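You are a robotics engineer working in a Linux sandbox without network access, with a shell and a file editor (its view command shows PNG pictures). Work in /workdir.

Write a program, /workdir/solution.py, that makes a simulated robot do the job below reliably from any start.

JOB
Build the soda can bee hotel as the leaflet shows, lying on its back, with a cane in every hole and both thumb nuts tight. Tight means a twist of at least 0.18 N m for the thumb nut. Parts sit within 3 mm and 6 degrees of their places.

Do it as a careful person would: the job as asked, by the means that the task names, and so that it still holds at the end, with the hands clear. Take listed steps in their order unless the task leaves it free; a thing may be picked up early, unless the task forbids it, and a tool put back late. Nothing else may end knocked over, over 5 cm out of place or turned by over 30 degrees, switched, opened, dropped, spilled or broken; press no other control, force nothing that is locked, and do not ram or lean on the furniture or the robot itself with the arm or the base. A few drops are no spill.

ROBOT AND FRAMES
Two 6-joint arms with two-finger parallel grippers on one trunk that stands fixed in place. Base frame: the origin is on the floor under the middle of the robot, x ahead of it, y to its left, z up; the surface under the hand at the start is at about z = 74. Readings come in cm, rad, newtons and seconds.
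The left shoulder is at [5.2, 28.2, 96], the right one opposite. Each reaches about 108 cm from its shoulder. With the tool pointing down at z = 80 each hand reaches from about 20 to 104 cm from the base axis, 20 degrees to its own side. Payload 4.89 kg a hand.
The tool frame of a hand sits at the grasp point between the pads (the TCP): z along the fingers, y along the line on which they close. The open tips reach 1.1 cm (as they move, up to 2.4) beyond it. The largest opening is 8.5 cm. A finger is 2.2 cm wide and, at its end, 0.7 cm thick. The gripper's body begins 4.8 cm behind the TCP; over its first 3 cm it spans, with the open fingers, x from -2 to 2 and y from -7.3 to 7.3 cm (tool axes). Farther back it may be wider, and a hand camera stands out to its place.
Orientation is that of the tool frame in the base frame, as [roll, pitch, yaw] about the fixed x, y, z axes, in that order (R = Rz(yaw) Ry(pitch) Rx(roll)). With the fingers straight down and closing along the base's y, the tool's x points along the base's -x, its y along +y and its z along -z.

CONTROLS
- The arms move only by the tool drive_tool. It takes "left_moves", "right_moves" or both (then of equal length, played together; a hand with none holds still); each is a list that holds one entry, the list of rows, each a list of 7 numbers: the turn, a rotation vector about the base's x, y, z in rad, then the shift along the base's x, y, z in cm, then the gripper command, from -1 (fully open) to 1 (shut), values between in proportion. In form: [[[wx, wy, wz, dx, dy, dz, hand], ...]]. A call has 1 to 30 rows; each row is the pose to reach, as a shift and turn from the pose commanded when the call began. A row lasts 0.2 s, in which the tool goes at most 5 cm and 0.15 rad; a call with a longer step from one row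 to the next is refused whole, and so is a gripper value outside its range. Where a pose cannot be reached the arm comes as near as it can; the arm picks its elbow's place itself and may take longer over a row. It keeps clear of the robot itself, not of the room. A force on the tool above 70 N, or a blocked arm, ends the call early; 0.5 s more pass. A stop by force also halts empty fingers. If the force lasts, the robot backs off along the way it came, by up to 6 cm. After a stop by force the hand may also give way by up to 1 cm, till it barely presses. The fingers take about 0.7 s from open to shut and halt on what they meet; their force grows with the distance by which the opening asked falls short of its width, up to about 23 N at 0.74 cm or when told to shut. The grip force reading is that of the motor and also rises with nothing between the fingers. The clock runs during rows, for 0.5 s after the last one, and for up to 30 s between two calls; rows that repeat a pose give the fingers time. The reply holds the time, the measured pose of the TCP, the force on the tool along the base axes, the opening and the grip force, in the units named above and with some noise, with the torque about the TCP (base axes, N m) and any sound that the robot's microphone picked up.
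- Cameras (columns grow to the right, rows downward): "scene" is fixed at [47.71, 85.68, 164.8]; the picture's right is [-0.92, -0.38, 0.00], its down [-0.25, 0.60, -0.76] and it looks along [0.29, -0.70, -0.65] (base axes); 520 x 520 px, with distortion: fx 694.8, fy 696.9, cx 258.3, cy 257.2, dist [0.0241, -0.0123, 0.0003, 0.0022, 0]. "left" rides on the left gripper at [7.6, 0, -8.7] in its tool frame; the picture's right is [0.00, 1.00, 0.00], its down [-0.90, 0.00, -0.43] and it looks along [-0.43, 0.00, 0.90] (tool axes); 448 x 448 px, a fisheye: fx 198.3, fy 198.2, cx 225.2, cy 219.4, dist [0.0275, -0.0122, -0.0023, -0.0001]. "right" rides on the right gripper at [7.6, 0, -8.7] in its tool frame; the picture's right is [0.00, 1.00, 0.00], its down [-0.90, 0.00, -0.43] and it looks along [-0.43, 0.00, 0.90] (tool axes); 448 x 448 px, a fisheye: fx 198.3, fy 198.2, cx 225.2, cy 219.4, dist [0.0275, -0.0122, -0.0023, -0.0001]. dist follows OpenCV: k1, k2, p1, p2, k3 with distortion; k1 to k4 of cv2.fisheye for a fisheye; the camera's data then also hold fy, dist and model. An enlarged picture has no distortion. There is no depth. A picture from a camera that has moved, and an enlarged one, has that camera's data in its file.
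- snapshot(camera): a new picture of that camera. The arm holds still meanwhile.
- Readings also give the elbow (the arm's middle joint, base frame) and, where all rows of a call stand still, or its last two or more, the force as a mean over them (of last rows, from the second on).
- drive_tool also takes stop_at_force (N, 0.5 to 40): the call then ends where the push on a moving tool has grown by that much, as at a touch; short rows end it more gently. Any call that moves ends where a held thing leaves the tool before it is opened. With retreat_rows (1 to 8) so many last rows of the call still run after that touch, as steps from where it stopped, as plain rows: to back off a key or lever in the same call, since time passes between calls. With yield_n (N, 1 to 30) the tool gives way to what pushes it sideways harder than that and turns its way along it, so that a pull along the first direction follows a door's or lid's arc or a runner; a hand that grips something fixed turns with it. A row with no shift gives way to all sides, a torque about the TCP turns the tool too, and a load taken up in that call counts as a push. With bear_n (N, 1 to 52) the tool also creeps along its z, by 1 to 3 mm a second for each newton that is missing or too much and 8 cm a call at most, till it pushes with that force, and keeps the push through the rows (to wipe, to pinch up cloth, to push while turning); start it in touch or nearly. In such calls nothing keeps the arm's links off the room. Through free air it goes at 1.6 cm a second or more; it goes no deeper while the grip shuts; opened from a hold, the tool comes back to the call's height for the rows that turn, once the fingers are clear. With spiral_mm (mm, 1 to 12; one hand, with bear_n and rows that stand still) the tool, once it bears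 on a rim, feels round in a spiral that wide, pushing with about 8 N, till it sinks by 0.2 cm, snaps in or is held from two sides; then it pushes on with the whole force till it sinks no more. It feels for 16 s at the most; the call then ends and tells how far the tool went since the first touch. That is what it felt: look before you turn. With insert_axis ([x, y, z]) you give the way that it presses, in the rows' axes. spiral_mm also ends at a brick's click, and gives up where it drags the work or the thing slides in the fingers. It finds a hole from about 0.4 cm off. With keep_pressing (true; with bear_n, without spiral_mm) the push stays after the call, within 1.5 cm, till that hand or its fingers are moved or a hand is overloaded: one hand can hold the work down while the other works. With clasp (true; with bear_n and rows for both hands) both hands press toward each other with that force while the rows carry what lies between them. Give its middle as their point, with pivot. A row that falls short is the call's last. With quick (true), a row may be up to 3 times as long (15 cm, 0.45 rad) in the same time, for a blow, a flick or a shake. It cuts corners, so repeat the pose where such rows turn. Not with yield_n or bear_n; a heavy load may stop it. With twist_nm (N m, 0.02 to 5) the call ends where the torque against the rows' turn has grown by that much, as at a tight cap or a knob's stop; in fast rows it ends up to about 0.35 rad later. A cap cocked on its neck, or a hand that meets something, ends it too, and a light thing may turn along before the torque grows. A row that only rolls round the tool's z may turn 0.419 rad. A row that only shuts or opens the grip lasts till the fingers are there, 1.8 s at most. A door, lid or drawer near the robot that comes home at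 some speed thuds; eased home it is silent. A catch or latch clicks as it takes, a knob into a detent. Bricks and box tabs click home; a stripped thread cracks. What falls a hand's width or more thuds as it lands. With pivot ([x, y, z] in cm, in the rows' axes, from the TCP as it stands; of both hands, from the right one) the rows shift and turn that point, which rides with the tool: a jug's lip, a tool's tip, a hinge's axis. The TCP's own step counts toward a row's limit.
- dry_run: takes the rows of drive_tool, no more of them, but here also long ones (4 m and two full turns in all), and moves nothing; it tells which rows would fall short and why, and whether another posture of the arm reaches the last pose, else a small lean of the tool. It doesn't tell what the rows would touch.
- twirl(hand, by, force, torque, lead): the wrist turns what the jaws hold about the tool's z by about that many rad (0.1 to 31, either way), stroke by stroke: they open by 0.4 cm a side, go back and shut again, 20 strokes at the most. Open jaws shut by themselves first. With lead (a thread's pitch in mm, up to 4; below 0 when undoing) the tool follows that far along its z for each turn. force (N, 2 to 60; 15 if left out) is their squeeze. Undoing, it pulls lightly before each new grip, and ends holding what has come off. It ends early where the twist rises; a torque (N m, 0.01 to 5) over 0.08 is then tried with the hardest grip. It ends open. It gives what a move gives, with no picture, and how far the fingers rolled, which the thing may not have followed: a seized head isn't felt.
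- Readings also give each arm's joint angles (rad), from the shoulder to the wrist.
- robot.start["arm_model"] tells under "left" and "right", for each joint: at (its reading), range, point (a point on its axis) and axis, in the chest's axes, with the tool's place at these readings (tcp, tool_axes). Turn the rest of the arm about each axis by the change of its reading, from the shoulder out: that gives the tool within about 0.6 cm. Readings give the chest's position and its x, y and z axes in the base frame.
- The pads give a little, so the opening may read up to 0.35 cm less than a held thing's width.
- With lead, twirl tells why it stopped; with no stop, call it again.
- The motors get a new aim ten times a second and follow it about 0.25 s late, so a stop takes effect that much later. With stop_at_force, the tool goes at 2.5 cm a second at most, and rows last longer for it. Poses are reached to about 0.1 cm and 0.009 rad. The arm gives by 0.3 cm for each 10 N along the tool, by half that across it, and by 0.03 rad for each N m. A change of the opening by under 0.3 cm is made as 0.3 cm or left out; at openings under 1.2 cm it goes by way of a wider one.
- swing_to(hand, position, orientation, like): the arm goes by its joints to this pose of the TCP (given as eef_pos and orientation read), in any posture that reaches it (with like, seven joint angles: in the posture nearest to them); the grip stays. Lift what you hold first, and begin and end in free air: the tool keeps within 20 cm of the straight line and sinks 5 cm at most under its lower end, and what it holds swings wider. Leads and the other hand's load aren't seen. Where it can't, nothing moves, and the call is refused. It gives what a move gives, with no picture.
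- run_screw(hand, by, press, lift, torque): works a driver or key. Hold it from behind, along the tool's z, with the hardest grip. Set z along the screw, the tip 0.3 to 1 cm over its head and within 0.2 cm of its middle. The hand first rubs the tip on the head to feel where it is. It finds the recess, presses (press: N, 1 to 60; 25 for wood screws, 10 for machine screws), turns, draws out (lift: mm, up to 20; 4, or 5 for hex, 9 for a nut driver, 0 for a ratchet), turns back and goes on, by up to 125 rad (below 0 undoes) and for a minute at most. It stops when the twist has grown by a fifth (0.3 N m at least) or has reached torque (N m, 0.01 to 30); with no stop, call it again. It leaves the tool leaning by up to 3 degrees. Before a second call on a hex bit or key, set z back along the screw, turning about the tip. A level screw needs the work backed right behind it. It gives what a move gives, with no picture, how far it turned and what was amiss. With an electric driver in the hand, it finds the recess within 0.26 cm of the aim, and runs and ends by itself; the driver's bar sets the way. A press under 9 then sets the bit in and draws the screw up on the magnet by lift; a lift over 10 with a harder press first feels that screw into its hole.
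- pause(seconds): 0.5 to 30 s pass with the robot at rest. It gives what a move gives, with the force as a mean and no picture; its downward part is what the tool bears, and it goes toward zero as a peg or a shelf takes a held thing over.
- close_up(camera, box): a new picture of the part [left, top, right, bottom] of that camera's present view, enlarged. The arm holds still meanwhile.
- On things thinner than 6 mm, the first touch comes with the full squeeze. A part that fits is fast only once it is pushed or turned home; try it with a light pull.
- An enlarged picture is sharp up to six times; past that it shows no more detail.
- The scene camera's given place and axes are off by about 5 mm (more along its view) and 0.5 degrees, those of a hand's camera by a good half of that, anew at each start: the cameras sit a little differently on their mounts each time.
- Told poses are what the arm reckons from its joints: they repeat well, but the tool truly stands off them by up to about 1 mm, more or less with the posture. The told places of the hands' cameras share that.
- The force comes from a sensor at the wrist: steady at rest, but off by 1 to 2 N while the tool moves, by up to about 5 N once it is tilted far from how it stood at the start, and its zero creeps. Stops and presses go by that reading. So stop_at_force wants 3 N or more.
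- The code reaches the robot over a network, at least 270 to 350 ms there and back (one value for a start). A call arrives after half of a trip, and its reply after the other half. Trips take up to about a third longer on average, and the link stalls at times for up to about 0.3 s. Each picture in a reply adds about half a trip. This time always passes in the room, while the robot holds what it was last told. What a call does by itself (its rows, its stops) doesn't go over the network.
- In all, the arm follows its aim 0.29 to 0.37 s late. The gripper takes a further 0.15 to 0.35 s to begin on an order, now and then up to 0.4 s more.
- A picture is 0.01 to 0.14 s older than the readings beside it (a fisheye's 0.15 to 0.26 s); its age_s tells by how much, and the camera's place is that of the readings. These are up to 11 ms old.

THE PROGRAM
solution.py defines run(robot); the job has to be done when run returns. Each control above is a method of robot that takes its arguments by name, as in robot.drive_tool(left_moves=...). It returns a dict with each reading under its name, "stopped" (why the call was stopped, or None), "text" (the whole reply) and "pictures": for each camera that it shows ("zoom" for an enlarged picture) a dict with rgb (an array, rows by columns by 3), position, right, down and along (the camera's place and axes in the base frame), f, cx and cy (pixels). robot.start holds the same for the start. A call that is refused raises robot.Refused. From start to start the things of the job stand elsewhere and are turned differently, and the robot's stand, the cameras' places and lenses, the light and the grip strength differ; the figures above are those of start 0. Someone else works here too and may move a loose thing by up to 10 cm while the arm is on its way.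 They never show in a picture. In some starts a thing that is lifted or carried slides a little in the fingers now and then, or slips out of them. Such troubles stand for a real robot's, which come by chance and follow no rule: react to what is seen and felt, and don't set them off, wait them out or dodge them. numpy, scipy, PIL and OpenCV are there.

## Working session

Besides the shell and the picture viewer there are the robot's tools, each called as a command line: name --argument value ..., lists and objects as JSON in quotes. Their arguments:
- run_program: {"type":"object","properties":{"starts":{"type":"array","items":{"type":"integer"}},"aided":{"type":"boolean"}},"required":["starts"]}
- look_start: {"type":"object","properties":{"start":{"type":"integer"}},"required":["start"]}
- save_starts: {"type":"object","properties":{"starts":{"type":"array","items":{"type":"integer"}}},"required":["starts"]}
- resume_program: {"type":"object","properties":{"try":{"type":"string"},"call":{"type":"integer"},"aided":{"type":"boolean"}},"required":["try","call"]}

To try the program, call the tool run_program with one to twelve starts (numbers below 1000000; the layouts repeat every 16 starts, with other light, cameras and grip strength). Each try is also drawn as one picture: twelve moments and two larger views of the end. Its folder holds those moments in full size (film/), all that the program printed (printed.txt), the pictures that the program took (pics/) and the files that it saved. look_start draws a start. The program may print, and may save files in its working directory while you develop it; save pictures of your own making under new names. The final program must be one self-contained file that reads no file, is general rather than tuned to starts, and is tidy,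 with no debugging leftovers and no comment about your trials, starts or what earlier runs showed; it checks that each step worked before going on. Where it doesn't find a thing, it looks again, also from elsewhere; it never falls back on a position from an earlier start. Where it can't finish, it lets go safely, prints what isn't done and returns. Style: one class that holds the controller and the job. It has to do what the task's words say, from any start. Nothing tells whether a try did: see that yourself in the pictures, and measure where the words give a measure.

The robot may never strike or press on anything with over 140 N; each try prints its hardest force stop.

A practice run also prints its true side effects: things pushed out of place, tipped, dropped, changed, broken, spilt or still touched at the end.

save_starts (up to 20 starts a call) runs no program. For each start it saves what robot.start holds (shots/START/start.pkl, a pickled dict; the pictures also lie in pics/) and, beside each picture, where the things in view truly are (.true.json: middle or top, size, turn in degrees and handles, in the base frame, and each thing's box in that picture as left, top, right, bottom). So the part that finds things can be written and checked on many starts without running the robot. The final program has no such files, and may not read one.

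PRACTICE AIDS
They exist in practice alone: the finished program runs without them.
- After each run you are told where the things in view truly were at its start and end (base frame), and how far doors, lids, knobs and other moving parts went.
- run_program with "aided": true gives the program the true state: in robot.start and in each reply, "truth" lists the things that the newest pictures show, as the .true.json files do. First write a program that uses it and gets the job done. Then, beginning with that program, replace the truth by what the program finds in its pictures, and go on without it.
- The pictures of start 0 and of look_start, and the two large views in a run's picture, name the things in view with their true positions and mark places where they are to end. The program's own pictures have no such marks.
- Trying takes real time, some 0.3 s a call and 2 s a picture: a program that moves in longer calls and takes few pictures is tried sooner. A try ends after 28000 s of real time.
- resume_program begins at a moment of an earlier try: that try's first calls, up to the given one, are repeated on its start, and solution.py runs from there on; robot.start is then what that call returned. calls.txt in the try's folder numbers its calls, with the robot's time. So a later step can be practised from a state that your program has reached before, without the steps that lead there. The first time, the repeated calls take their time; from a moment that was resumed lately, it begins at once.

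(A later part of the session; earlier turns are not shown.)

View /tmp/m.png

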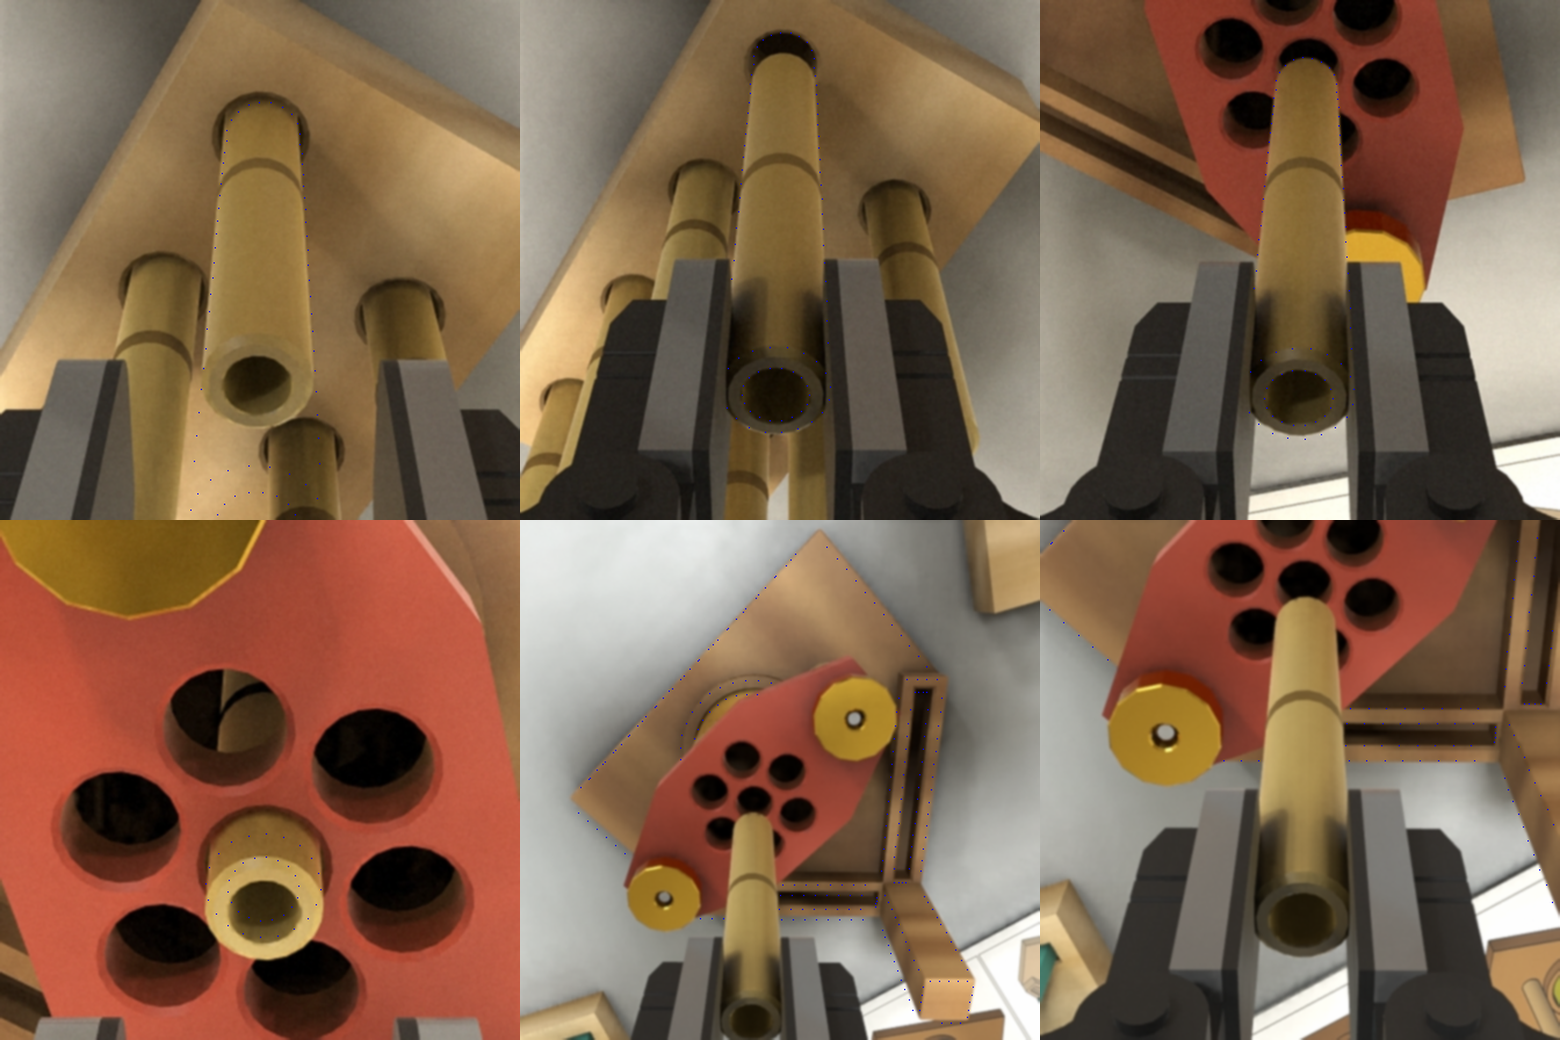

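```bash
cd /workdir; sed -n '/screw/,/misfit thumb/p' runs/017_start9/log.txt | head -75 | grep -v 'fit back' | cut -c8-118 | awk 'NR<22 || (NR%2==0)' | head -48; echo; sed -n '1,/fit_part/p' runs/017_start1/log.txt | cut -c8-125 | grep -v survey | head -40
```

```text
c113   screw 
c114    spin 2.6 r at[70.70 -7.65 88.79] F[0.0 0.5 -0.5] Mz0.03 gap2.73 q6 -2.69 
c115    spin 5.4 r at[70.70 -7.66 88.68] F[0.0 0.1 -0.8] Mz0.03 gap2.73 q6 -2.69 
c116    spin 5.4 r at[70.69 -7.67 88.60] F[0.2 1.4 0.1] Mz0.02 gap2.73 q6 -2.69 
c117    spin 5.4 r at[70.70 -7.69 88.51] F[0.4 1.1 -0.6] Mz0.04 gap2.73 q6 -2.69 
c118    spin 5.4 r at[70.67 -7.66 88.40] F[-0.2 0.3 -1.0] Mz0.03 gap2.73 q6 -2.69 
c119    spin 5.4 r at[70.66 -7.69 88.37] F[0.4 0.5 -1.1] Mz0.04 gap2.73 q6 -2.70 
c120    jaws 3.9 r at[70.66 -7.69 88.37] F[0.3 0.2 -1.1] Mz0.01 gap3.91 q6 -2.70 f0.0
c121    roll 0.10 r at[70.65 -7.67 89.07] F[-0.3 1.3 -1.4] Mz-0.02 gap3.91 q6 -2.79 
c123    fit thumb nut  0.77 d[0.05 0.00 0.09] r[-0.3 0.2 0.0] err[-0.01 0.13 -0.01] tilt0 p 121 122
c125    jaws 1.9 r at[70.75 -7.57 88.43] F[-0.5 1.0 -0.7] Mz0.01 gap2.60 q6 -2.79 f21.1
c126    roll -4.99 r at[70.73 -7.57 87.48] F[0.4 0.0 -0.2] Mz-0.02 gap2.57 q6 -0.57 stopped in row 13 (right ha
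c127    roll -0.15 r at[70.73 -7.54 87.47] F[-5.3 -1.1 15.2] Mz0.06 gap2.57 q6 -0.43 
c128    roll -0.15 r at[70.74 -7.53 87.47] F[-3.7 -1.1 14.6] Mz0.05 gap2.57 q6 -0.28 
c129    roll -0.15 r at[70.75 -7.50 87.47] F[-2.8 -0.6 13.9] Mz0.03 gap2.57 q6 -0.13 
c130    roll -0.15 r at[70.75 -7.49 87.47] F[-3.1 -0.2 12.9] Mz0.07 gap2.57 q6 0.02 
c131    roll -0.15 r at[70.76 -7.48 87.48] F[-3.0 2.3 13.0] Mz0.11 gap2.60 q6 0.17 
c132    roll -0.07 r at[70.77 -7.48 87.48] F[-3.5 2.4 13.0] Mz0.11 gap2.60 q6 0.24 
c133    roll -0.07 r at[70.78 -7.48 87.48] F[-3.7 1.9 14.9] Mz0.11 gap2.60 q6 0.31 
c134    roll -0.07 r at[70.79 -7.48 87.48] F[-3.7 2.2 15.0] Mz0.12 gap2.60 q6 0.38 
c135    roll -0.07 r at[70.79 -7.48 87.48] F[0.4 1.0 12.5] Mz0.10 gap2.60 q6 0.45 
c136    roll -0.15 r at[70.80 -7.47 87.47] F[-0.7 0.8 14.6] Mz0.09 gap2.60 q6 0.60 
c138    roll -0.15 r at[70.80 -7.48 87.48] F[-1.0 0.7 14.7] Mz0.08 gap2.60 q6 0.90 
c140    roll -0.15 r at[70.81 -7.49 87.47] F[-0.2 0.5 13.9] Mz0.06 gap2.60 q6 1.21 
c142    roll -0.15 r at[70.81 -7.49 87.46] F[-0.8 0.5 14.7] Mz0.05 gap2.60 q6 1.50 
c146    fit thumb nut  0.74 d[0.02 0.01 -0.05] r[0.2 0.4 -0.0] err[-0.00 0.10 -0.05] tilt0 p 144 145
c149    roll -5.00 r at[70.90 -7.44 87.49] F[-0.4 -0.1 0.3] Mz-0.03 gap2.60 q6 -1.15 stopped in row 10 (right h
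c151    roll -0.15 r at[70.88 -7.42 87.48] F[-6.6 -2.2 14.3] Mz0.08 gap2.57 q6 -0.85 
c153    roll -0.15 r at[70.86 -7.39 87.48] F[-5.8 -1.5 15.1] Mz0.08 gap2.57 q6 -0.56 
c155    roll -0.15 r at[70.86 -7.36 87.45] F[-6.5 1.1 14.0] Mz0.05 gap2.57 q6 -0.25 
c157    roll -0.15 r at[70.88 -7.31 87.47] F[-4.3 2.1 13.9] Mz0.05 gap2.57 q6 0.05 
c159    roll -0.15 r at[70.93 -7.29 87.48] F[-3.0 2.3 13.4] Mz0.08 gap2.60 q6 0.35 
c161    roll -0.07 r at[70.97 -7.29 87.48] F[-3.1 2.1 13.3] Mz0.14 gap2.60 q6 0.57 
c163    roll -0.07 r at[70.97 -7.29 87.48] F[0.3 3.5 12.9] Mz0.11 gap2.60 q6 0.71 
c165    roll -0.07 r at[70.97 -7.30 87.48] F[-0.3 3.1 12.6] Mz0.11 gap2.60 q6 0.85 
c169    fit thumb nut  0.82 d[-0.01 0.01 -0.10] r[0.3 -2.2 0.0] err[-0.05 0.14 0.01] tilt0 p 167 168
c172    roll -4.99 r at[71.08 -7.35 88.01] F[0.1 1.7 -0.5] Mz-0.04 gap2.79 q6 -2.51 stopped in row 3 (right han
c174    roll -0.15 r at[71.36 -7.44 87.49] F[-2.0 -4.8 13.4] Mz0.04 gap2.76 q6 -2.21 
c176    roll -0.07 r at[71.38 -7.52 87.51] F[0.4 -5.9 12.7] Mz0.01 gap2.60 q6 -2.00 
c178    roll -0.07 r at[71.29 -7.50 87.45] F[-3.2 -5.8 13.8] Mz0.10 gap2.60 q6 -1.78 
c180    roll -0.07 r at[71.28 -7.42 87.38] F[-3.4 -4.3 13.5] Mz0.16 gap2.60 q6 -1.64 
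c185   fit thumb nut  0.75 d[0.04 -0.00 0.05] r[0.2 0.5 0.0] err[-0.07 0.12 0.08] tilt0 p 183 184
c207   screw 
c209    spin 5.4 r at[79.75 -2.90 88.55] F[0.0 0.6 -0.8] Mz0.00 gap2.73 q6 -2.69 
c211    spin 5.4 r at[79.74 -2.86 88.38] F[0.2 1.5 -0.9] Mz0.02 gap2.67 q6 -2.69 
c213    spin 5.4 r at[79.76 -2.91 88.19] F[0.1 0.9 -0.2] Mz0.02 gap2.60 q6 -2.69 

c3    locate 
c17    search back board True [84.4 -2.5 74.0] err[-1.35 -0.02 -0.00] tilt0
c28   fit back board  0.87 d[0.84 -0.26 -0.00] r[-0.0 0.0 0.3] err[-0.51 -0.27 -0.03] tilt0 p 23
c28   fit back board  0.44 d[0.39 -0.07 -0.00] r[-0.0 -0.0 0.3] err[-0.12 -0.35 -0.03] tilt0 p 19 21 23
c28   fit back board  0.94 d[-0.34 0.14 -0.00] r[-0.0 -0.0 -0.1] err[-0.46 -0.20 -0.03] tilt0 p 23
c28   fit back board  0.44 d[0.34 -0.14 -0.00] r[-0.0 -0.0 0.1] err[-0.13 -0.34 -0.03] tilt0 p 19 21 23
c28   calibrate right False [-0.00 -0.00 -0.00] [0.00 0.00 -0.00]
c28   locate 
c41    search back board True [84.3 -2.5 74.0] err[-1.37 -0.05 -0.03] tilt0
c52   fit back board  0.91 d[0.90 -0.24 -0.00] r[0.0 0.0 0.4] err[-0.48 -0.29 -0.03] tilt0 p 47
c52   fit back board  0.44 d[0.35 0.03 -0.00] r[0.0 -0.0 0.1] err[-0.13 -0.26 -0.03] tilt0 p 43 45 47
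c52   fit back board  0.91 d[-0.18 0.09 -0.00] r[-0.0 -0.0 0.1] err[-0.30 -0.17 -0.03] tilt0 p 47
c52   fit back board  0.93 d[0.18 0.15 -0.00] r[0.0 -0.0 -0.1] err[-0.12 -0.02 -0.03] tilt0 p 43 45 47
c52   calibrate right True [0.17 0.22 0.02] [-0.31 -0.11 -0.08]
c63   fit back board  0.52 d[0.61 -0.10 0.00] r[-0.0 -0.0 0.2] err[0.49 -0.12 -0.03] tilt0 p 58
c63   fit back board  0.93 d[-0.48 0.11 0.00] r[-0.0 0.0 0.2] err[0.00 -0.01 -0.03] tilt0 p 54 56 58
c63   fit back board  0.91 d[-0.01 -0.03 0.00] r[-0.0 0.0 -0.1] err[-0.00 -0.04 -0.03] tilt0 p 58
c63   fit back board  0.92 d[0.01 0.02 -0.00] r[-0.0 0.0 0.1] err[0.00 -0.01 -0.03] tilt0 p 54 56 58
c63   calibrate left True [-0.08 -0.28 0.33] [0.07 0.04 0.03]
c63   locate 
c63    search roof rack True [89.6 -24.7 74.0] 
c63    search cane holder True [81.3 16.8 73.9] err[-0.07 0.00 -0.09] tilt0
c63    search face plate True [73.3 -14.3 74.0] err[-0.13 -0.06 -0.01] tilt0
c63    search can sleeve True [71.4 -0.7 73.9] err[-0.05 -0.04 -0.07] tilt0
c63    search thumb nut True [77.0 -27.3 73.9] err[-0.10 0.00 -0.06] tilt0
c63    search thumb nut True [68.7 -26.7 74.0] err[-0.12 0.01 -0.04] tilt0
c63   fit_part == can sleeve
```

```bash
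cd /workdir && ls && wc -l src/*.py dev/*.py
```

```text
__pycache__
dev
dev.sh
mk.sh
mont.py
pics
runs
shots
solution.py
src
start0
  270 src/1_shapes.py
  146 src/2_arm.py
  314 src/3_eyes.py
  393 src/4_job.py
   68 dev/base.py
   24 dev/c1.py
   28 dev/e1.py
   34 dev/e2.py
   17 dev/e3.py
   27 dev/e4.py
    8 dev/e5.py
   17 dev/e6.py
   83 dev/fit.py
   18 dev/g1.py
   17 dev/g2.py
   41 dev/g3.py
   10 dev/g4.py
   33 dev/g5.py
   86 dev/hook.py
   33 dev/off.py
   34 dev/t1.py
   10 dev/truth.py
    7 dev/util.py
 1718 total
```

```bash
cd /workdir && cat src/1_shapes.py src/2_arm.py
```

```text
"""Builds the soda can bee hotel: can sleeve, face plate, two thumb nuts, seven canes, two roof boards.

Lengths are in cm and poses are 4 x 4 matrices. Things are found by their colours, measured by laying
the edges of their models over close-ups of the hand cameras, and set in place under a force guard.
"""
from types import SimpleNamespace

import cv2
import numpy as np
from numpy.linalg import inv, norm
from scipy.spatial import ConvexHull
from scipy.spatial.transform import Rotation

HANDS = ("right", "left")
TABLE = 74.0
TRAVEL = TABLE + 14.0                      # hand and load travel above this height
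DOWN = np.diag([-1.0, 1.0, -1.0])          # the tool's axes with the fingers down
ROLL_LIMIT = 2.9                           # of the last joint, either way
SEEN = 0.55                                # share of a model's edges that a picture has to show
STUD_X, HOLE_PITCH, RIDGE_Y = 4.778, 1.711, 11.45
FLOOR_Z, PLATE_Z, NUT_Z, RIDGE_Z = 1.5, 10.0, 11.2, 12.3
CANE_LENGTH, ROOF_HEIGHT, THREAD_PITCH = 10.4, 10.8, 0.1
NUT_TORQUE = 0.32
STROKE = 12 * np.pi / 7                    # twelve of a thumb nut's fourteen flats


def rot(vector):
    return Rotation.from_rotvec(vector).as_matrix()


def rotvec(matrix):
    return Rotation.from_matrix(matrix).as_rotvec()


def frame(position=(0, 0, 0), axes=np.eye(3)):
    position, axes = np.asarray(position, float), np.asarray(axes)
    pose = np.zeros(np.broadcast_shapes(position.shape[:-1], axes.shape[:-2]) + (4, 4))
    pose[..., :3, :3], pose[..., :3, 3], pose[..., 3, 3] = axes, position, 1
    return pose


def flat(x=0.0, y=0.0, z=0.0, yaw=0.0):
    return frame((x, y, z), rot([0, 0, yaw]))


def twist(vector):
    return frame(vector[..., :3], rot(vector[..., 3:]))


def spins(count):
    return np.array([flat(yaw=2 * np.pi * k / count) for k in range(count)])


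def hand_pose(position, yaw=0.0, lean=0.0):
    """A tool pose: yaw runs from the camera to the fingers, which lean away from the camera."""
    return frame(position, rot([0, 0, yaw]) @ rot([0, -lean, 0]) @ DOWN)


def carry(pose, points):
    points = np.asarray(points, float)
    shift = pose[..., :3, 3] if points.ndim == 1 else pose[..., None, :3, 3]
    return points @ np.swapaxes(pose[..., :3, :3], -1, -2) + shift


def wrap(angle):
    return (angle + np.pi) % (2 * np.pi) - np.pi


def yaw_of(pose):
    return np.arctan2(pose[1, 0], pose[0, 0])


def ramp(value, low, high):
    return np.clip((value - low) / (high - low), 0, 1)


def segment(start, end, count):
    """Samples of a straight edge, each a point and a tangent."""
    start, end = np.asarray(start, float), np.asarray(end, float)
    share = 0.05 + 0.9 * (np.arange(count) + 0.5) / count
    return np.c_[start + share[:, None] * (end - start), np.tile((end - start) / norm(end - start), (count, 1))]


def outline(corners, z, spacing=0.7, closed=True):
    corners = np.asarray(corners, float)
    pairs = list(zip(corners, np.roll(corners, -1, 0)))[:None if closed else -1]
    return np.vstack([segment((*a, z), (*b, z), max(4, int(norm(b - a) / spacing))) for a, b in pairs])


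def uprights(corners, low, high, count):
    return np.vstack([segment((*corner, low), (*corner, high), count) for corner in corners])


def circle(x, y, z, radius, count):
    angle = np.arange(count) * 2 * np.pi / count
    cos, sin = np.cos(angle), np.sin(angle)
    return np.c_[x + radius * cos, y + radius * sin, np.full(count, z), -sin, cos, np.zeros(count)]


def flanks(rod, eye):
    """The two lines that bound an upright rod as seen from the eye."""
    x, y, radius, low, high, count = rod
    away = eye[:2] - (x, y)
    angles = np.arctan2(away[1], away[0]) + np.array([-1, 1]) * np.arccos(min(1, radius / norm(away)))
    return uprights(np.c_[x + radius * np.cos(angles), y + radius * np.sin(angles)], low, high, count)


def disc(x, y, radius, count=14):
    return circle(x, y, 0, radius, count)[:, :2]


def oblong(half_x, half_y):
    return np.array([(-half_x, -half_y), (half_x, -half_y), (half_x, half_y), (-half_x, half_y)])


def prism(corners, low, high):
    """A convex solid as sixteen planes (n, d), with n . p <= d inside."""
    corners = np.asarray(corners, float)
    side = np.roll(corners, -1, 0) - corners
    normal = np.c_[side[:, 1], -side[:, 0]] / norm(side, axis=1)[:, None]
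    normal *= np.sign(((corners - corners.mean(0)) * normal).sum(1))[:, None]
    walls = np.c_[normal, np.zeros(len(normal)), (normal * corners).sum(1)]
    return np.resize(np.vstack([walls, [0, 0, 1, high], [0, 0, -1, -low]]), (16, 4))


def carry_solids(pose, solids):
    normal = solids[..., :3] @ pose[:3, :3].T
    return np.concatenate([normal, (solids[..., 3] + normal @ pose[:3, 3])[..., None]], -1)


def outside(points, solids):
    """How far each point lies outside the nearest of the solids."""
    return np.min([(points @ solid[:, :3].T - solid[:, 3]).max(-1) for solid in solids], 0)


def hidden(points, eye, solids):
    slope = np.tensordot(eye - points, solids[..., :3], (1, 2))
    room = solids[..., 3] - 0.03 - np.tensordot(points, solids[..., :3], (1, 2))
    share = room / np.where(abs(slope) < 1e-9, 1e-9, slope)
    enter = np.where(slope <= -1e-9, share, 0).max(2).clip(0)
    leave = np.where(slope > -1e-9, share, 1).min(2).clip(None, 1)
    return (enter < leave).any(1)


def patch(corners, z, spacing, near, far=-np.inf):
    """Grid points at height z that lie between far and near outside a convex outline."""
    steps = np.arange(-16, 16.01, spacing)
    points = np.stack(np.meshgrid(steps, steps, [z]), -1).reshape(-1, 3)
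    gap = outside(points, [prism(corners, -99, 99)])
    return points[(gap <= near) & (gap > far)]


def axis_points(x, y, heights):
    return np.array([(x, y, z) for z in heights], float)


def model(edges, solids, colours, rods=(), turns=1, around=None):
    edges = np.vstack(edges)
    points = np.vstack([edges[:, :3], *colours.values()]
                       + [circle(x, y, z, radius, 6)[:, :3] for x, y, radius, low, high, _ in rods
                          for z in np.linspace(low, high, 4)])
    return SimpleNamespace(edges=edges, solids=np.array(solids), colours=colours, rods=rods, turns=turns,
                           around=around, points=points, middle=(points.min(0) + points.max(0)) / 2)


def slope_point(side, along, inward):
    """A place on the back board, measured from its apex along a roof slope and in from it."""
    return np.array([side * (along - inward), -(along + inward)]) * np.sqrt(0.5) + (0, 13.0)


PENTAGON = np.array([(-9.07, -4.98), (9.07, -4.98), (9.07, 3.92), (0, 12.99), (-9.07, 3.92)])
OCTAGON = np.array([(6.1, 1.3), (2.2, 3), (-2.2, 3), (-6.1, 1.3), (-6.1, -1.3), (-2.2, -3), (2.2, -3), (6.1, -1.3)])
HOLES = np.vstack([[0, 0], disc(0, 0, HOLE_PITCH, 6)])
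HOLDER_HOLES = [(x, -1.95) for x in (-5.25, -1.75, 1.75, 5.25)] + [(x, 1.95) for x in (-3.5, 0, 3.5)]


def board_model():
    """The back board: its origin is under the ring's middle and its y points to the ridge post."""
    ridge = disc(0, RIDGE_Y, 1.46, 4)
    edges = [outline(PENTAGON[[4, 0, 1, 2]], 1.42, closed=False), outline(PENTAGON, 0.04, 1.2),
             outline(ridge, 12.22, 0.35), uprights(ridge, 3.3, 12.2, 10),
             circle(0, 0, 2.31, 2.95, 36), circle(0, 0, 2.31, 3.6, 36)]
    solids, rods = [prism(PENTAGON, 0, 1.42), prism(ridge, 0, 12.22)], []
    for side in (-1, 1):
        rail = [slope_point(side, *at) for at in ((2.1, 0.015), (12.92, 0.015), (12.92, 2.13), (2.1, 2.13))]
        slot = [slope_point(side, *at) for at in ((2.29, 0.65), (12.33, 0.65), (12.33, 1.51), (2.29, 1.51))]
        x = side * STUD_X
        edges += [outline(rail, 2.79, closed=False), outline(slot, 2.79),
                  circle(x, 0, PLATE_Z, 0.785, 18), circle(x, 0, 12.33, 0.2, 10)]
        solids += [prism(rail, 0, 2.79), prism(disc(x, 0, 0.785), 0, PLATE_Z), prism(disc(x, 0, 0.2), 0, 12.33)]
        rods += [(x, 0, 0.785, 3.5, 9.7, 8), (x, 0, 0.29, 10.3, 12.1, 5)]
    colours = {"warm": patch(PENTAGON, 1.5, 2.0, -0.5), "colour": axis_points(0, RIDGE_Y, (7, 9, 11))}
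    return model(edges, solids, colours, rods, around=patch(PENTAGON, 0, 1.0, 1.4, 0.7))


def block_model(half_x, half_y, height):
    corners = oblong(half_x, half_y)
    return model([outline(corners, height), outline(corners, 0.04, 1.2)], [prism(corners, 0, height)],
                 {"warm": patch(corners, height, 1.6, -0.4)}, around=patch(corners, 0, 1.0, 1.5, 0.5))


MODELS = {
    "back board": board_model(),
    "cane holder": block_model(7.0, 3.8, 3.0),
    "roof rack": block_model(6.0, 4.2, 2.4),
    "can sleeve": model(
        [circle(0, 0, 8.5, 2.9, 44), circle(0, 0, 8.5, 2.69, 44), circle(0, 0, 0.1, 2.85, 30)],
        [prism(disc(0, 0, 2.85), 0, 8.5)],
        {"colour": np.vstack([circle(0, 0, z, 2.3, 10)[:, :3] for z in (1, 8)]),
         "yellow": circle(0, 0, 3, 2.6, 12)[:, :3]},
        [(0, 0, 2.89, 0.6, 8.0, 16)], 24, np.vstack([circle(0, 0, z, 3.7, 16)[:, :3] for z in (0, 8)])),
    "face plate": model(
        [outline(OCTAGON, 1.2, 0.4), outline(OCTAGON, 0.04, 1.0)]
        + [circle(x, y, 1.17, 0.7, 14) for x, y in HOLES] + [circle(x, 0, 1.17, 0.36, 10) for x in (-STUD_X, STUD_X)],
        [prism(OCTAGON, 0, 1.2)],
        {"red": patch(OCTAGON, 1.2, 0.8, -0.2, -0.9)}, (), 2, patch(OCTAGON, 0, 0.8, 1.3, 0.6)),
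    "thumb nut": model(
        [circle(0, 0, 1.38, 1.36, 42), circle(0, 0, 1.4, 0.38, 20), circle(0, 0, 0.4, 1.36, 28)],
        [prism(disc(0, 0, 1.36), 0.4, 1.38)],
        {"yellow": circle(0, 0, 1.2, 0.9, 10)[:, :3]}, (), 28, circle(0, 0, 0.6, 2.2, 16)[:, :3]),
    "cane": model(
        [circle(0, 0, CANE_LENGTH, 0.39, 18), circle(0, 0, CANE_LENGTH - 0.07, 0.635, 20), circle(0, 0, 0.07, 0.63, 20)],
        [prism(disc(0, 0, 0.635), 0, CANE_LENGTH)],
        {"colour": axis_points(0, 0, (5.5, 7.5, 9.5))}, [(0, 0, 0.637, 0.2, CANE_LENGTH - 0.2, 20)], 24),
    "roof board": model(
        [outline(oblong(4.97, 0.385), z, 0.4) for z in (0.02, ROOF_HEIGHT - 0.02)]
        + [uprights(oblong(4.97, 0.385), 0, ROOF_HEIGHT, 18)],
        [prism(oblong(4.97, 0.385), 0.02, ROOF_HEIGHT - 0.02)],
        {"teal": np.vstack([axis_points(x, 0, (3.5, 7, 10)) for x in (-4.4, -1.5, 1.5, 4.4)])}, (), 2),
}


def tip_reach(gap):
    """How far the finger tips reach beyond the TCP at an opening."""
    return np.sqrt(5.7 ** 2 - (gap / 2 - 0.6) ** 2) - 3.2


def gripper_solids(gap):
    """Fingers, links, palm and wrist in the tool's frame; the last solid is the camera."""
    half, tip = gap / 2, tip_reach(gap)
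    finger = np.array([(half, tip), (half + 0.75, tip), (half + 1.45, tip - 3.8), (half, tip - 3.8)])
    links = np.array([(0.6, -7.7), (half + 0.1, tip - 4.0), (half + 1.45, tip - 3.6), (half + 3.3, tip - 4.9),
                      (max(6.9, half + 3.3), -7.5), (6.9, -14), (0.6, -14)])
    sideways = frame(axes=[[0, 0, 1], [1, 0, 0], [0, 1, 0]])
    solids = [carry_solids(sideways, prism(corners * (side, 1), -width, width))
              for side in (-1, 1) for corners, width in ((finger, 1.13), (links, 2.0))]
    return np.array(solids + [prism(oblong(2.1, 3.2), -9, -4.8), prism(disc(0, 0, 3.9), -30, -7.6),
                              prism(oblong(4.0, 2.2) + (6.8, 0), -20, -7.4)])


def handling(width, opening, tips, turns, lean, entry, reach, squeeze=0.8, hold=0.0, places=((0, 0),), yaw=0.0):
    """How a part is taken and set in. tips is the height of the finger tips on it, entry how far above its
    seat it meets the rim, hold how far above it is let go, reach how far from an arm its seat may be."""
    inset = tip_reach(width) - 0.6
    leans = np.arange(-lean if turns == 2 else 0, lean + 0.01, 0.1)
    grasps = np.array([[hand_pose((x, y, tips + 0.6 * np.cos(tilt) + 1.13 * abs(np.sin(tilt))), yaw + angle, tilt)
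                        @ flat(z=-inset) for angle in np.arange(turns) * 2 * np.pi / turns]
                       for tilt in leans for x, y in places])
    return SimpleNamespace(width=width, opening=opening, squeeze=squeeze, entry=entry, hold=hold, reach=reach,
                           grasps=grasps, leans=np.repeat(leans, len(places)))


HANDLING = {
    "back board": handling(2.06, 5.0, 8.2, 4, 0.6, 0, 0, places=[(0, RIDGE_Y)], yaw=np.pi / 4),
    "can sleeve": handling(5.8, 8.0, 6.1, 24, 0.5, 0.85, 94, squeeze=0.2),
    "face plate": handling(6.0, 8.0, 0.2, 2, 0.4, 2.35, 91),
    "thumb nut": handling(2.7, 4.6, 0.45, 24, 0.0, 1.15, 87),
    "cane": handling(1.27, 2.6, 8.7, 24, 0.5, 10.3, 90, hold=1.9),
    "roof board": handling(0.8, 2.6, 8.4, 2, 0.5, 1.3, 87),
}


class BeeHotelBuilder:
    """The controller of both arms, their cameras and the job itself."""

    def __init__(self, robot):
        self.robot = robot
        self.reading = dict(robot.start)
        self.arms = {hand: self.measure_arm(hand) for hand in HANDS}
        self.grip = dict.fromkeys(HANDS, -1.0)
        self.lens, self.mount = {}, {}
        self.camera_fix = {hand: np.eye(4) for hand in HANDS}
        self.things, self.board = [], None
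        self.bench, self.clutter, self.steps = None, np.zeros((0, 3)), []

    # ---------------------------------------------------------------- arms

    def measure_arm(self, hand):
        """The arm's base and the link lengths that bound its reach."""
        arm = self.robot.start["arm_model"][hand]
        point, axis = np.array(arm["point"]), np.array(arm["axis"])
        wrist = point[6] + axis[6] * ((point[5] - point[6]) @ axis[6])
        span = sum(norm(np.cross(point[b] - point[a], axis[1])) for a, b in ((1, 3), (3, 4)))
        return SimpleNamespace(base=point[0] + self.reading["chest position"], span=span,
                               offset=(wrist - point[0]) @ axis[1], link=norm(wrist - point[5]),
                               tool=norm(wrist - arm["tcp"]))

    def posture(self, hand, pose):
        """For tool poses: the reach to spare, the arm's heading and the last joint's roll."""
        arm = self.arms[hand]
        wrist = pose[..., :3, 3] - arm.tool * pose[..., :3, 2] - arm.base
        heading = np.arctan2(wrist[..., 1], wrist[..., 0]) - np.arcsin(
            np.clip(arm.offset / norm(wrist[..., :2], axis=-1), -1, 1))
        across = np.stack([-np.sin(heading), np.cos(heading), 0 * heading], -1)
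        link = np.cross(pose[..., :3, 2], across)
        link /= norm(link, axis=-1, keepdims=True)
        spare = arm.span - norm(wrist - arm.offset * across - arm.link * link, axis=-1)
        roll = np.arctan2(-(pose[..., :3, 1] * link).sum(-1), -(pose[..., :3, 0] * link).sum(-1))
        return spare, heading, roll

    def call(self, name, **arguments):
        reply = getattr(self.robot, name)(**arguments)
        self.reading.update(reply)
        return reply

    def tool(self, hand):
        return frame(self.reading[hand + "_eef_pos"],
                     Rotation.from_euler("xyz", self.reading[hand + "_orientation"]).as_matrix())

    def gap(self, hand):
        return self.reading[hand + "_finger_gap"]

    def drive(self, hand, rows, **options):
        """Plays rows of turn and shift; tells why they were stopped, if they were."""
        rows = [[*map(float, row), self.grip[hand]] for row in rows]
        return self.call("drive_tool", **{hand + "_moves": [rows]}, **options)["stopped"]

    def set_grip(self, gap, hand):
        self.grip[hand] = float(np.clip(1 - gap / 4.25, -1, 1))

    def jaws(self, hand, gap):
        self.set_grip(gap, hand)
        self.drive(hand, [np.zeros(6)])

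    def between(self, hand, start, end, pace):
        """Poses from start to end, eased at both, that keep the last joint within its range."""
        tilts, yaws = [], []
        for pose in (start, end):
            axis = np.cross([0, 0, -1], pose[:3, 2])
            tilts.append(axis * np.arctan2(norm(axis), -pose[2, 2]) / max(norm(axis), 1e-9))
            yaws.append(yaw_of(rot(-tilts[-1]) @ pose[:3, :3] @ DOWN))
        _, heading, roll = self.posture(hand, np.array([start, end]))
        expected = (heading + roll)[1] - (heading + roll)[0]
        turn, tilt, shift = expected + wrap(yaws[1] - yaws[0] - expected), tilts[1] - tilts[0], (end - start)[:3, 3]
        needed = max(norm(shift) / pace, (abs(turn) + norm(tilt)) / 0.14)
        speeds = np.array([0.4])
        while speeds.sum() < needed:
            count = np.arange(1, len(speeds) + 2)
            speeds = np.minimum(1, 0.4 * np.minimum(count, count[::-1]))
        return [frame(start[:3, 3] + share * shift,
                      rot(tilts[0] + share * tilt) @ rot([0, 0, yaws[0] + share * turn]) @ DOWN)
                for share in np.cumsum(speeds) / speeds.sum()]

    def move(self, hand, *waypoints, pace=3.5, **options):
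        """Goes through the waypoints at pace cm a row; tells why it was stopped, if it was."""
        base, poses = self.tool(hand), []
        for start, end in zip((base,) + waypoints, waypoints):
            poses += self.between(hand, start, end, pace)
        poses.append(poses[-1])
        while poses:
            rows, last = [], base
            while poses and len(rows) < 30 and norm(rotvec(last[:3, :3] @ base[:3, :3].T)) < 2.9:
                last = poses.pop(0)
                rows.append(np.r_[rotvec(last[:3, :3] @ base[:3, :3].T), (last - base)[:3, 3]])
            stopped = self.drive(hand, rows, **options)
            if stopped:
                return stopped
            base = last
        return None

    def wrist(self, hand):
        """How far the last joint has turned from its middle, clockwise as seen from behind the hand."""
        return -self.posture(hand, self.tool(hand))[2]

    def roll(self, hand, angle, rate=0.4, rise=0.0, **options):
        """Turns the hand about its own axis, anticlockwise as seen from behind it."""
        count = int(np.clip(np.ceil(abs(angle) / rate), 1, 28))
        axis = -self.tool(hand)[:3, 2]
        shares = np.minimum(1, np.arange(0 if rise else 1, count + 2) / count)
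        return self.drive(hand, [np.r_[axis * angle * share, 0, 0, rise] for share in shares], **options)

    def load(self, hand):
        return next((thing for thing in self.things if thing.parent == hand), None)

    def aloft(self, hand, pose):
        """The pose raised to travelling height, and leant as far as the reach asks."""
        points = [(x, y, 2.4) for x in (-1.1, 1.1) for y in (-5, 5)] + [(10.8, 0, -7.4)]
        load = self.load(hand)
        if load:
            points = np.vstack([points, carry(load.local, MODELS[load.kind].points)])
        across = np.cross(pose[:3, 3] - self.arms[hand].base, [0, 0, 1])
        for lean in np.arange(0, 0.8, 0.05):
            raised = frame(pose[:3, 3], rot(across / norm(across) * lean) @ pose[:3, :3])
            raised[2, 3] += max(0, TRAVEL - carry(raised, points)[:, 2].min())
            if self.posture(hand, raised)[0] > 1.0:
                break
        return raised

    def travel(self, hand, goal, rise=0.0):
        """Goes up, across and down to the goal, with the other hand out of the way."""
        self.park(HANDS[hand == HANDS[0]])
        return self.fly(hand, goal, rise)

    def fly(self, hand, goal, rise=0.0):
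        free = flat(z=rise) @ self.tool(hand)
        route, last = [], self.tool(hand)
        for pose in (free, self.aloft(hand, free), self.aloft(hand, goal)):
            if not np.allclose(pose, last, atol=0.02) and not np.allclose(pose, goal, atol=0.02):
                route.append(pose)
                last = pose
        return self.move(hand, *route, goal)

    def park(self, hand):
        home = hand_pose(self.arms[hand].base + (46, 0, 10))
        if norm((self.tool(hand) - home)[:3, 3]) > 1:
            self.fly(hand, home)
```

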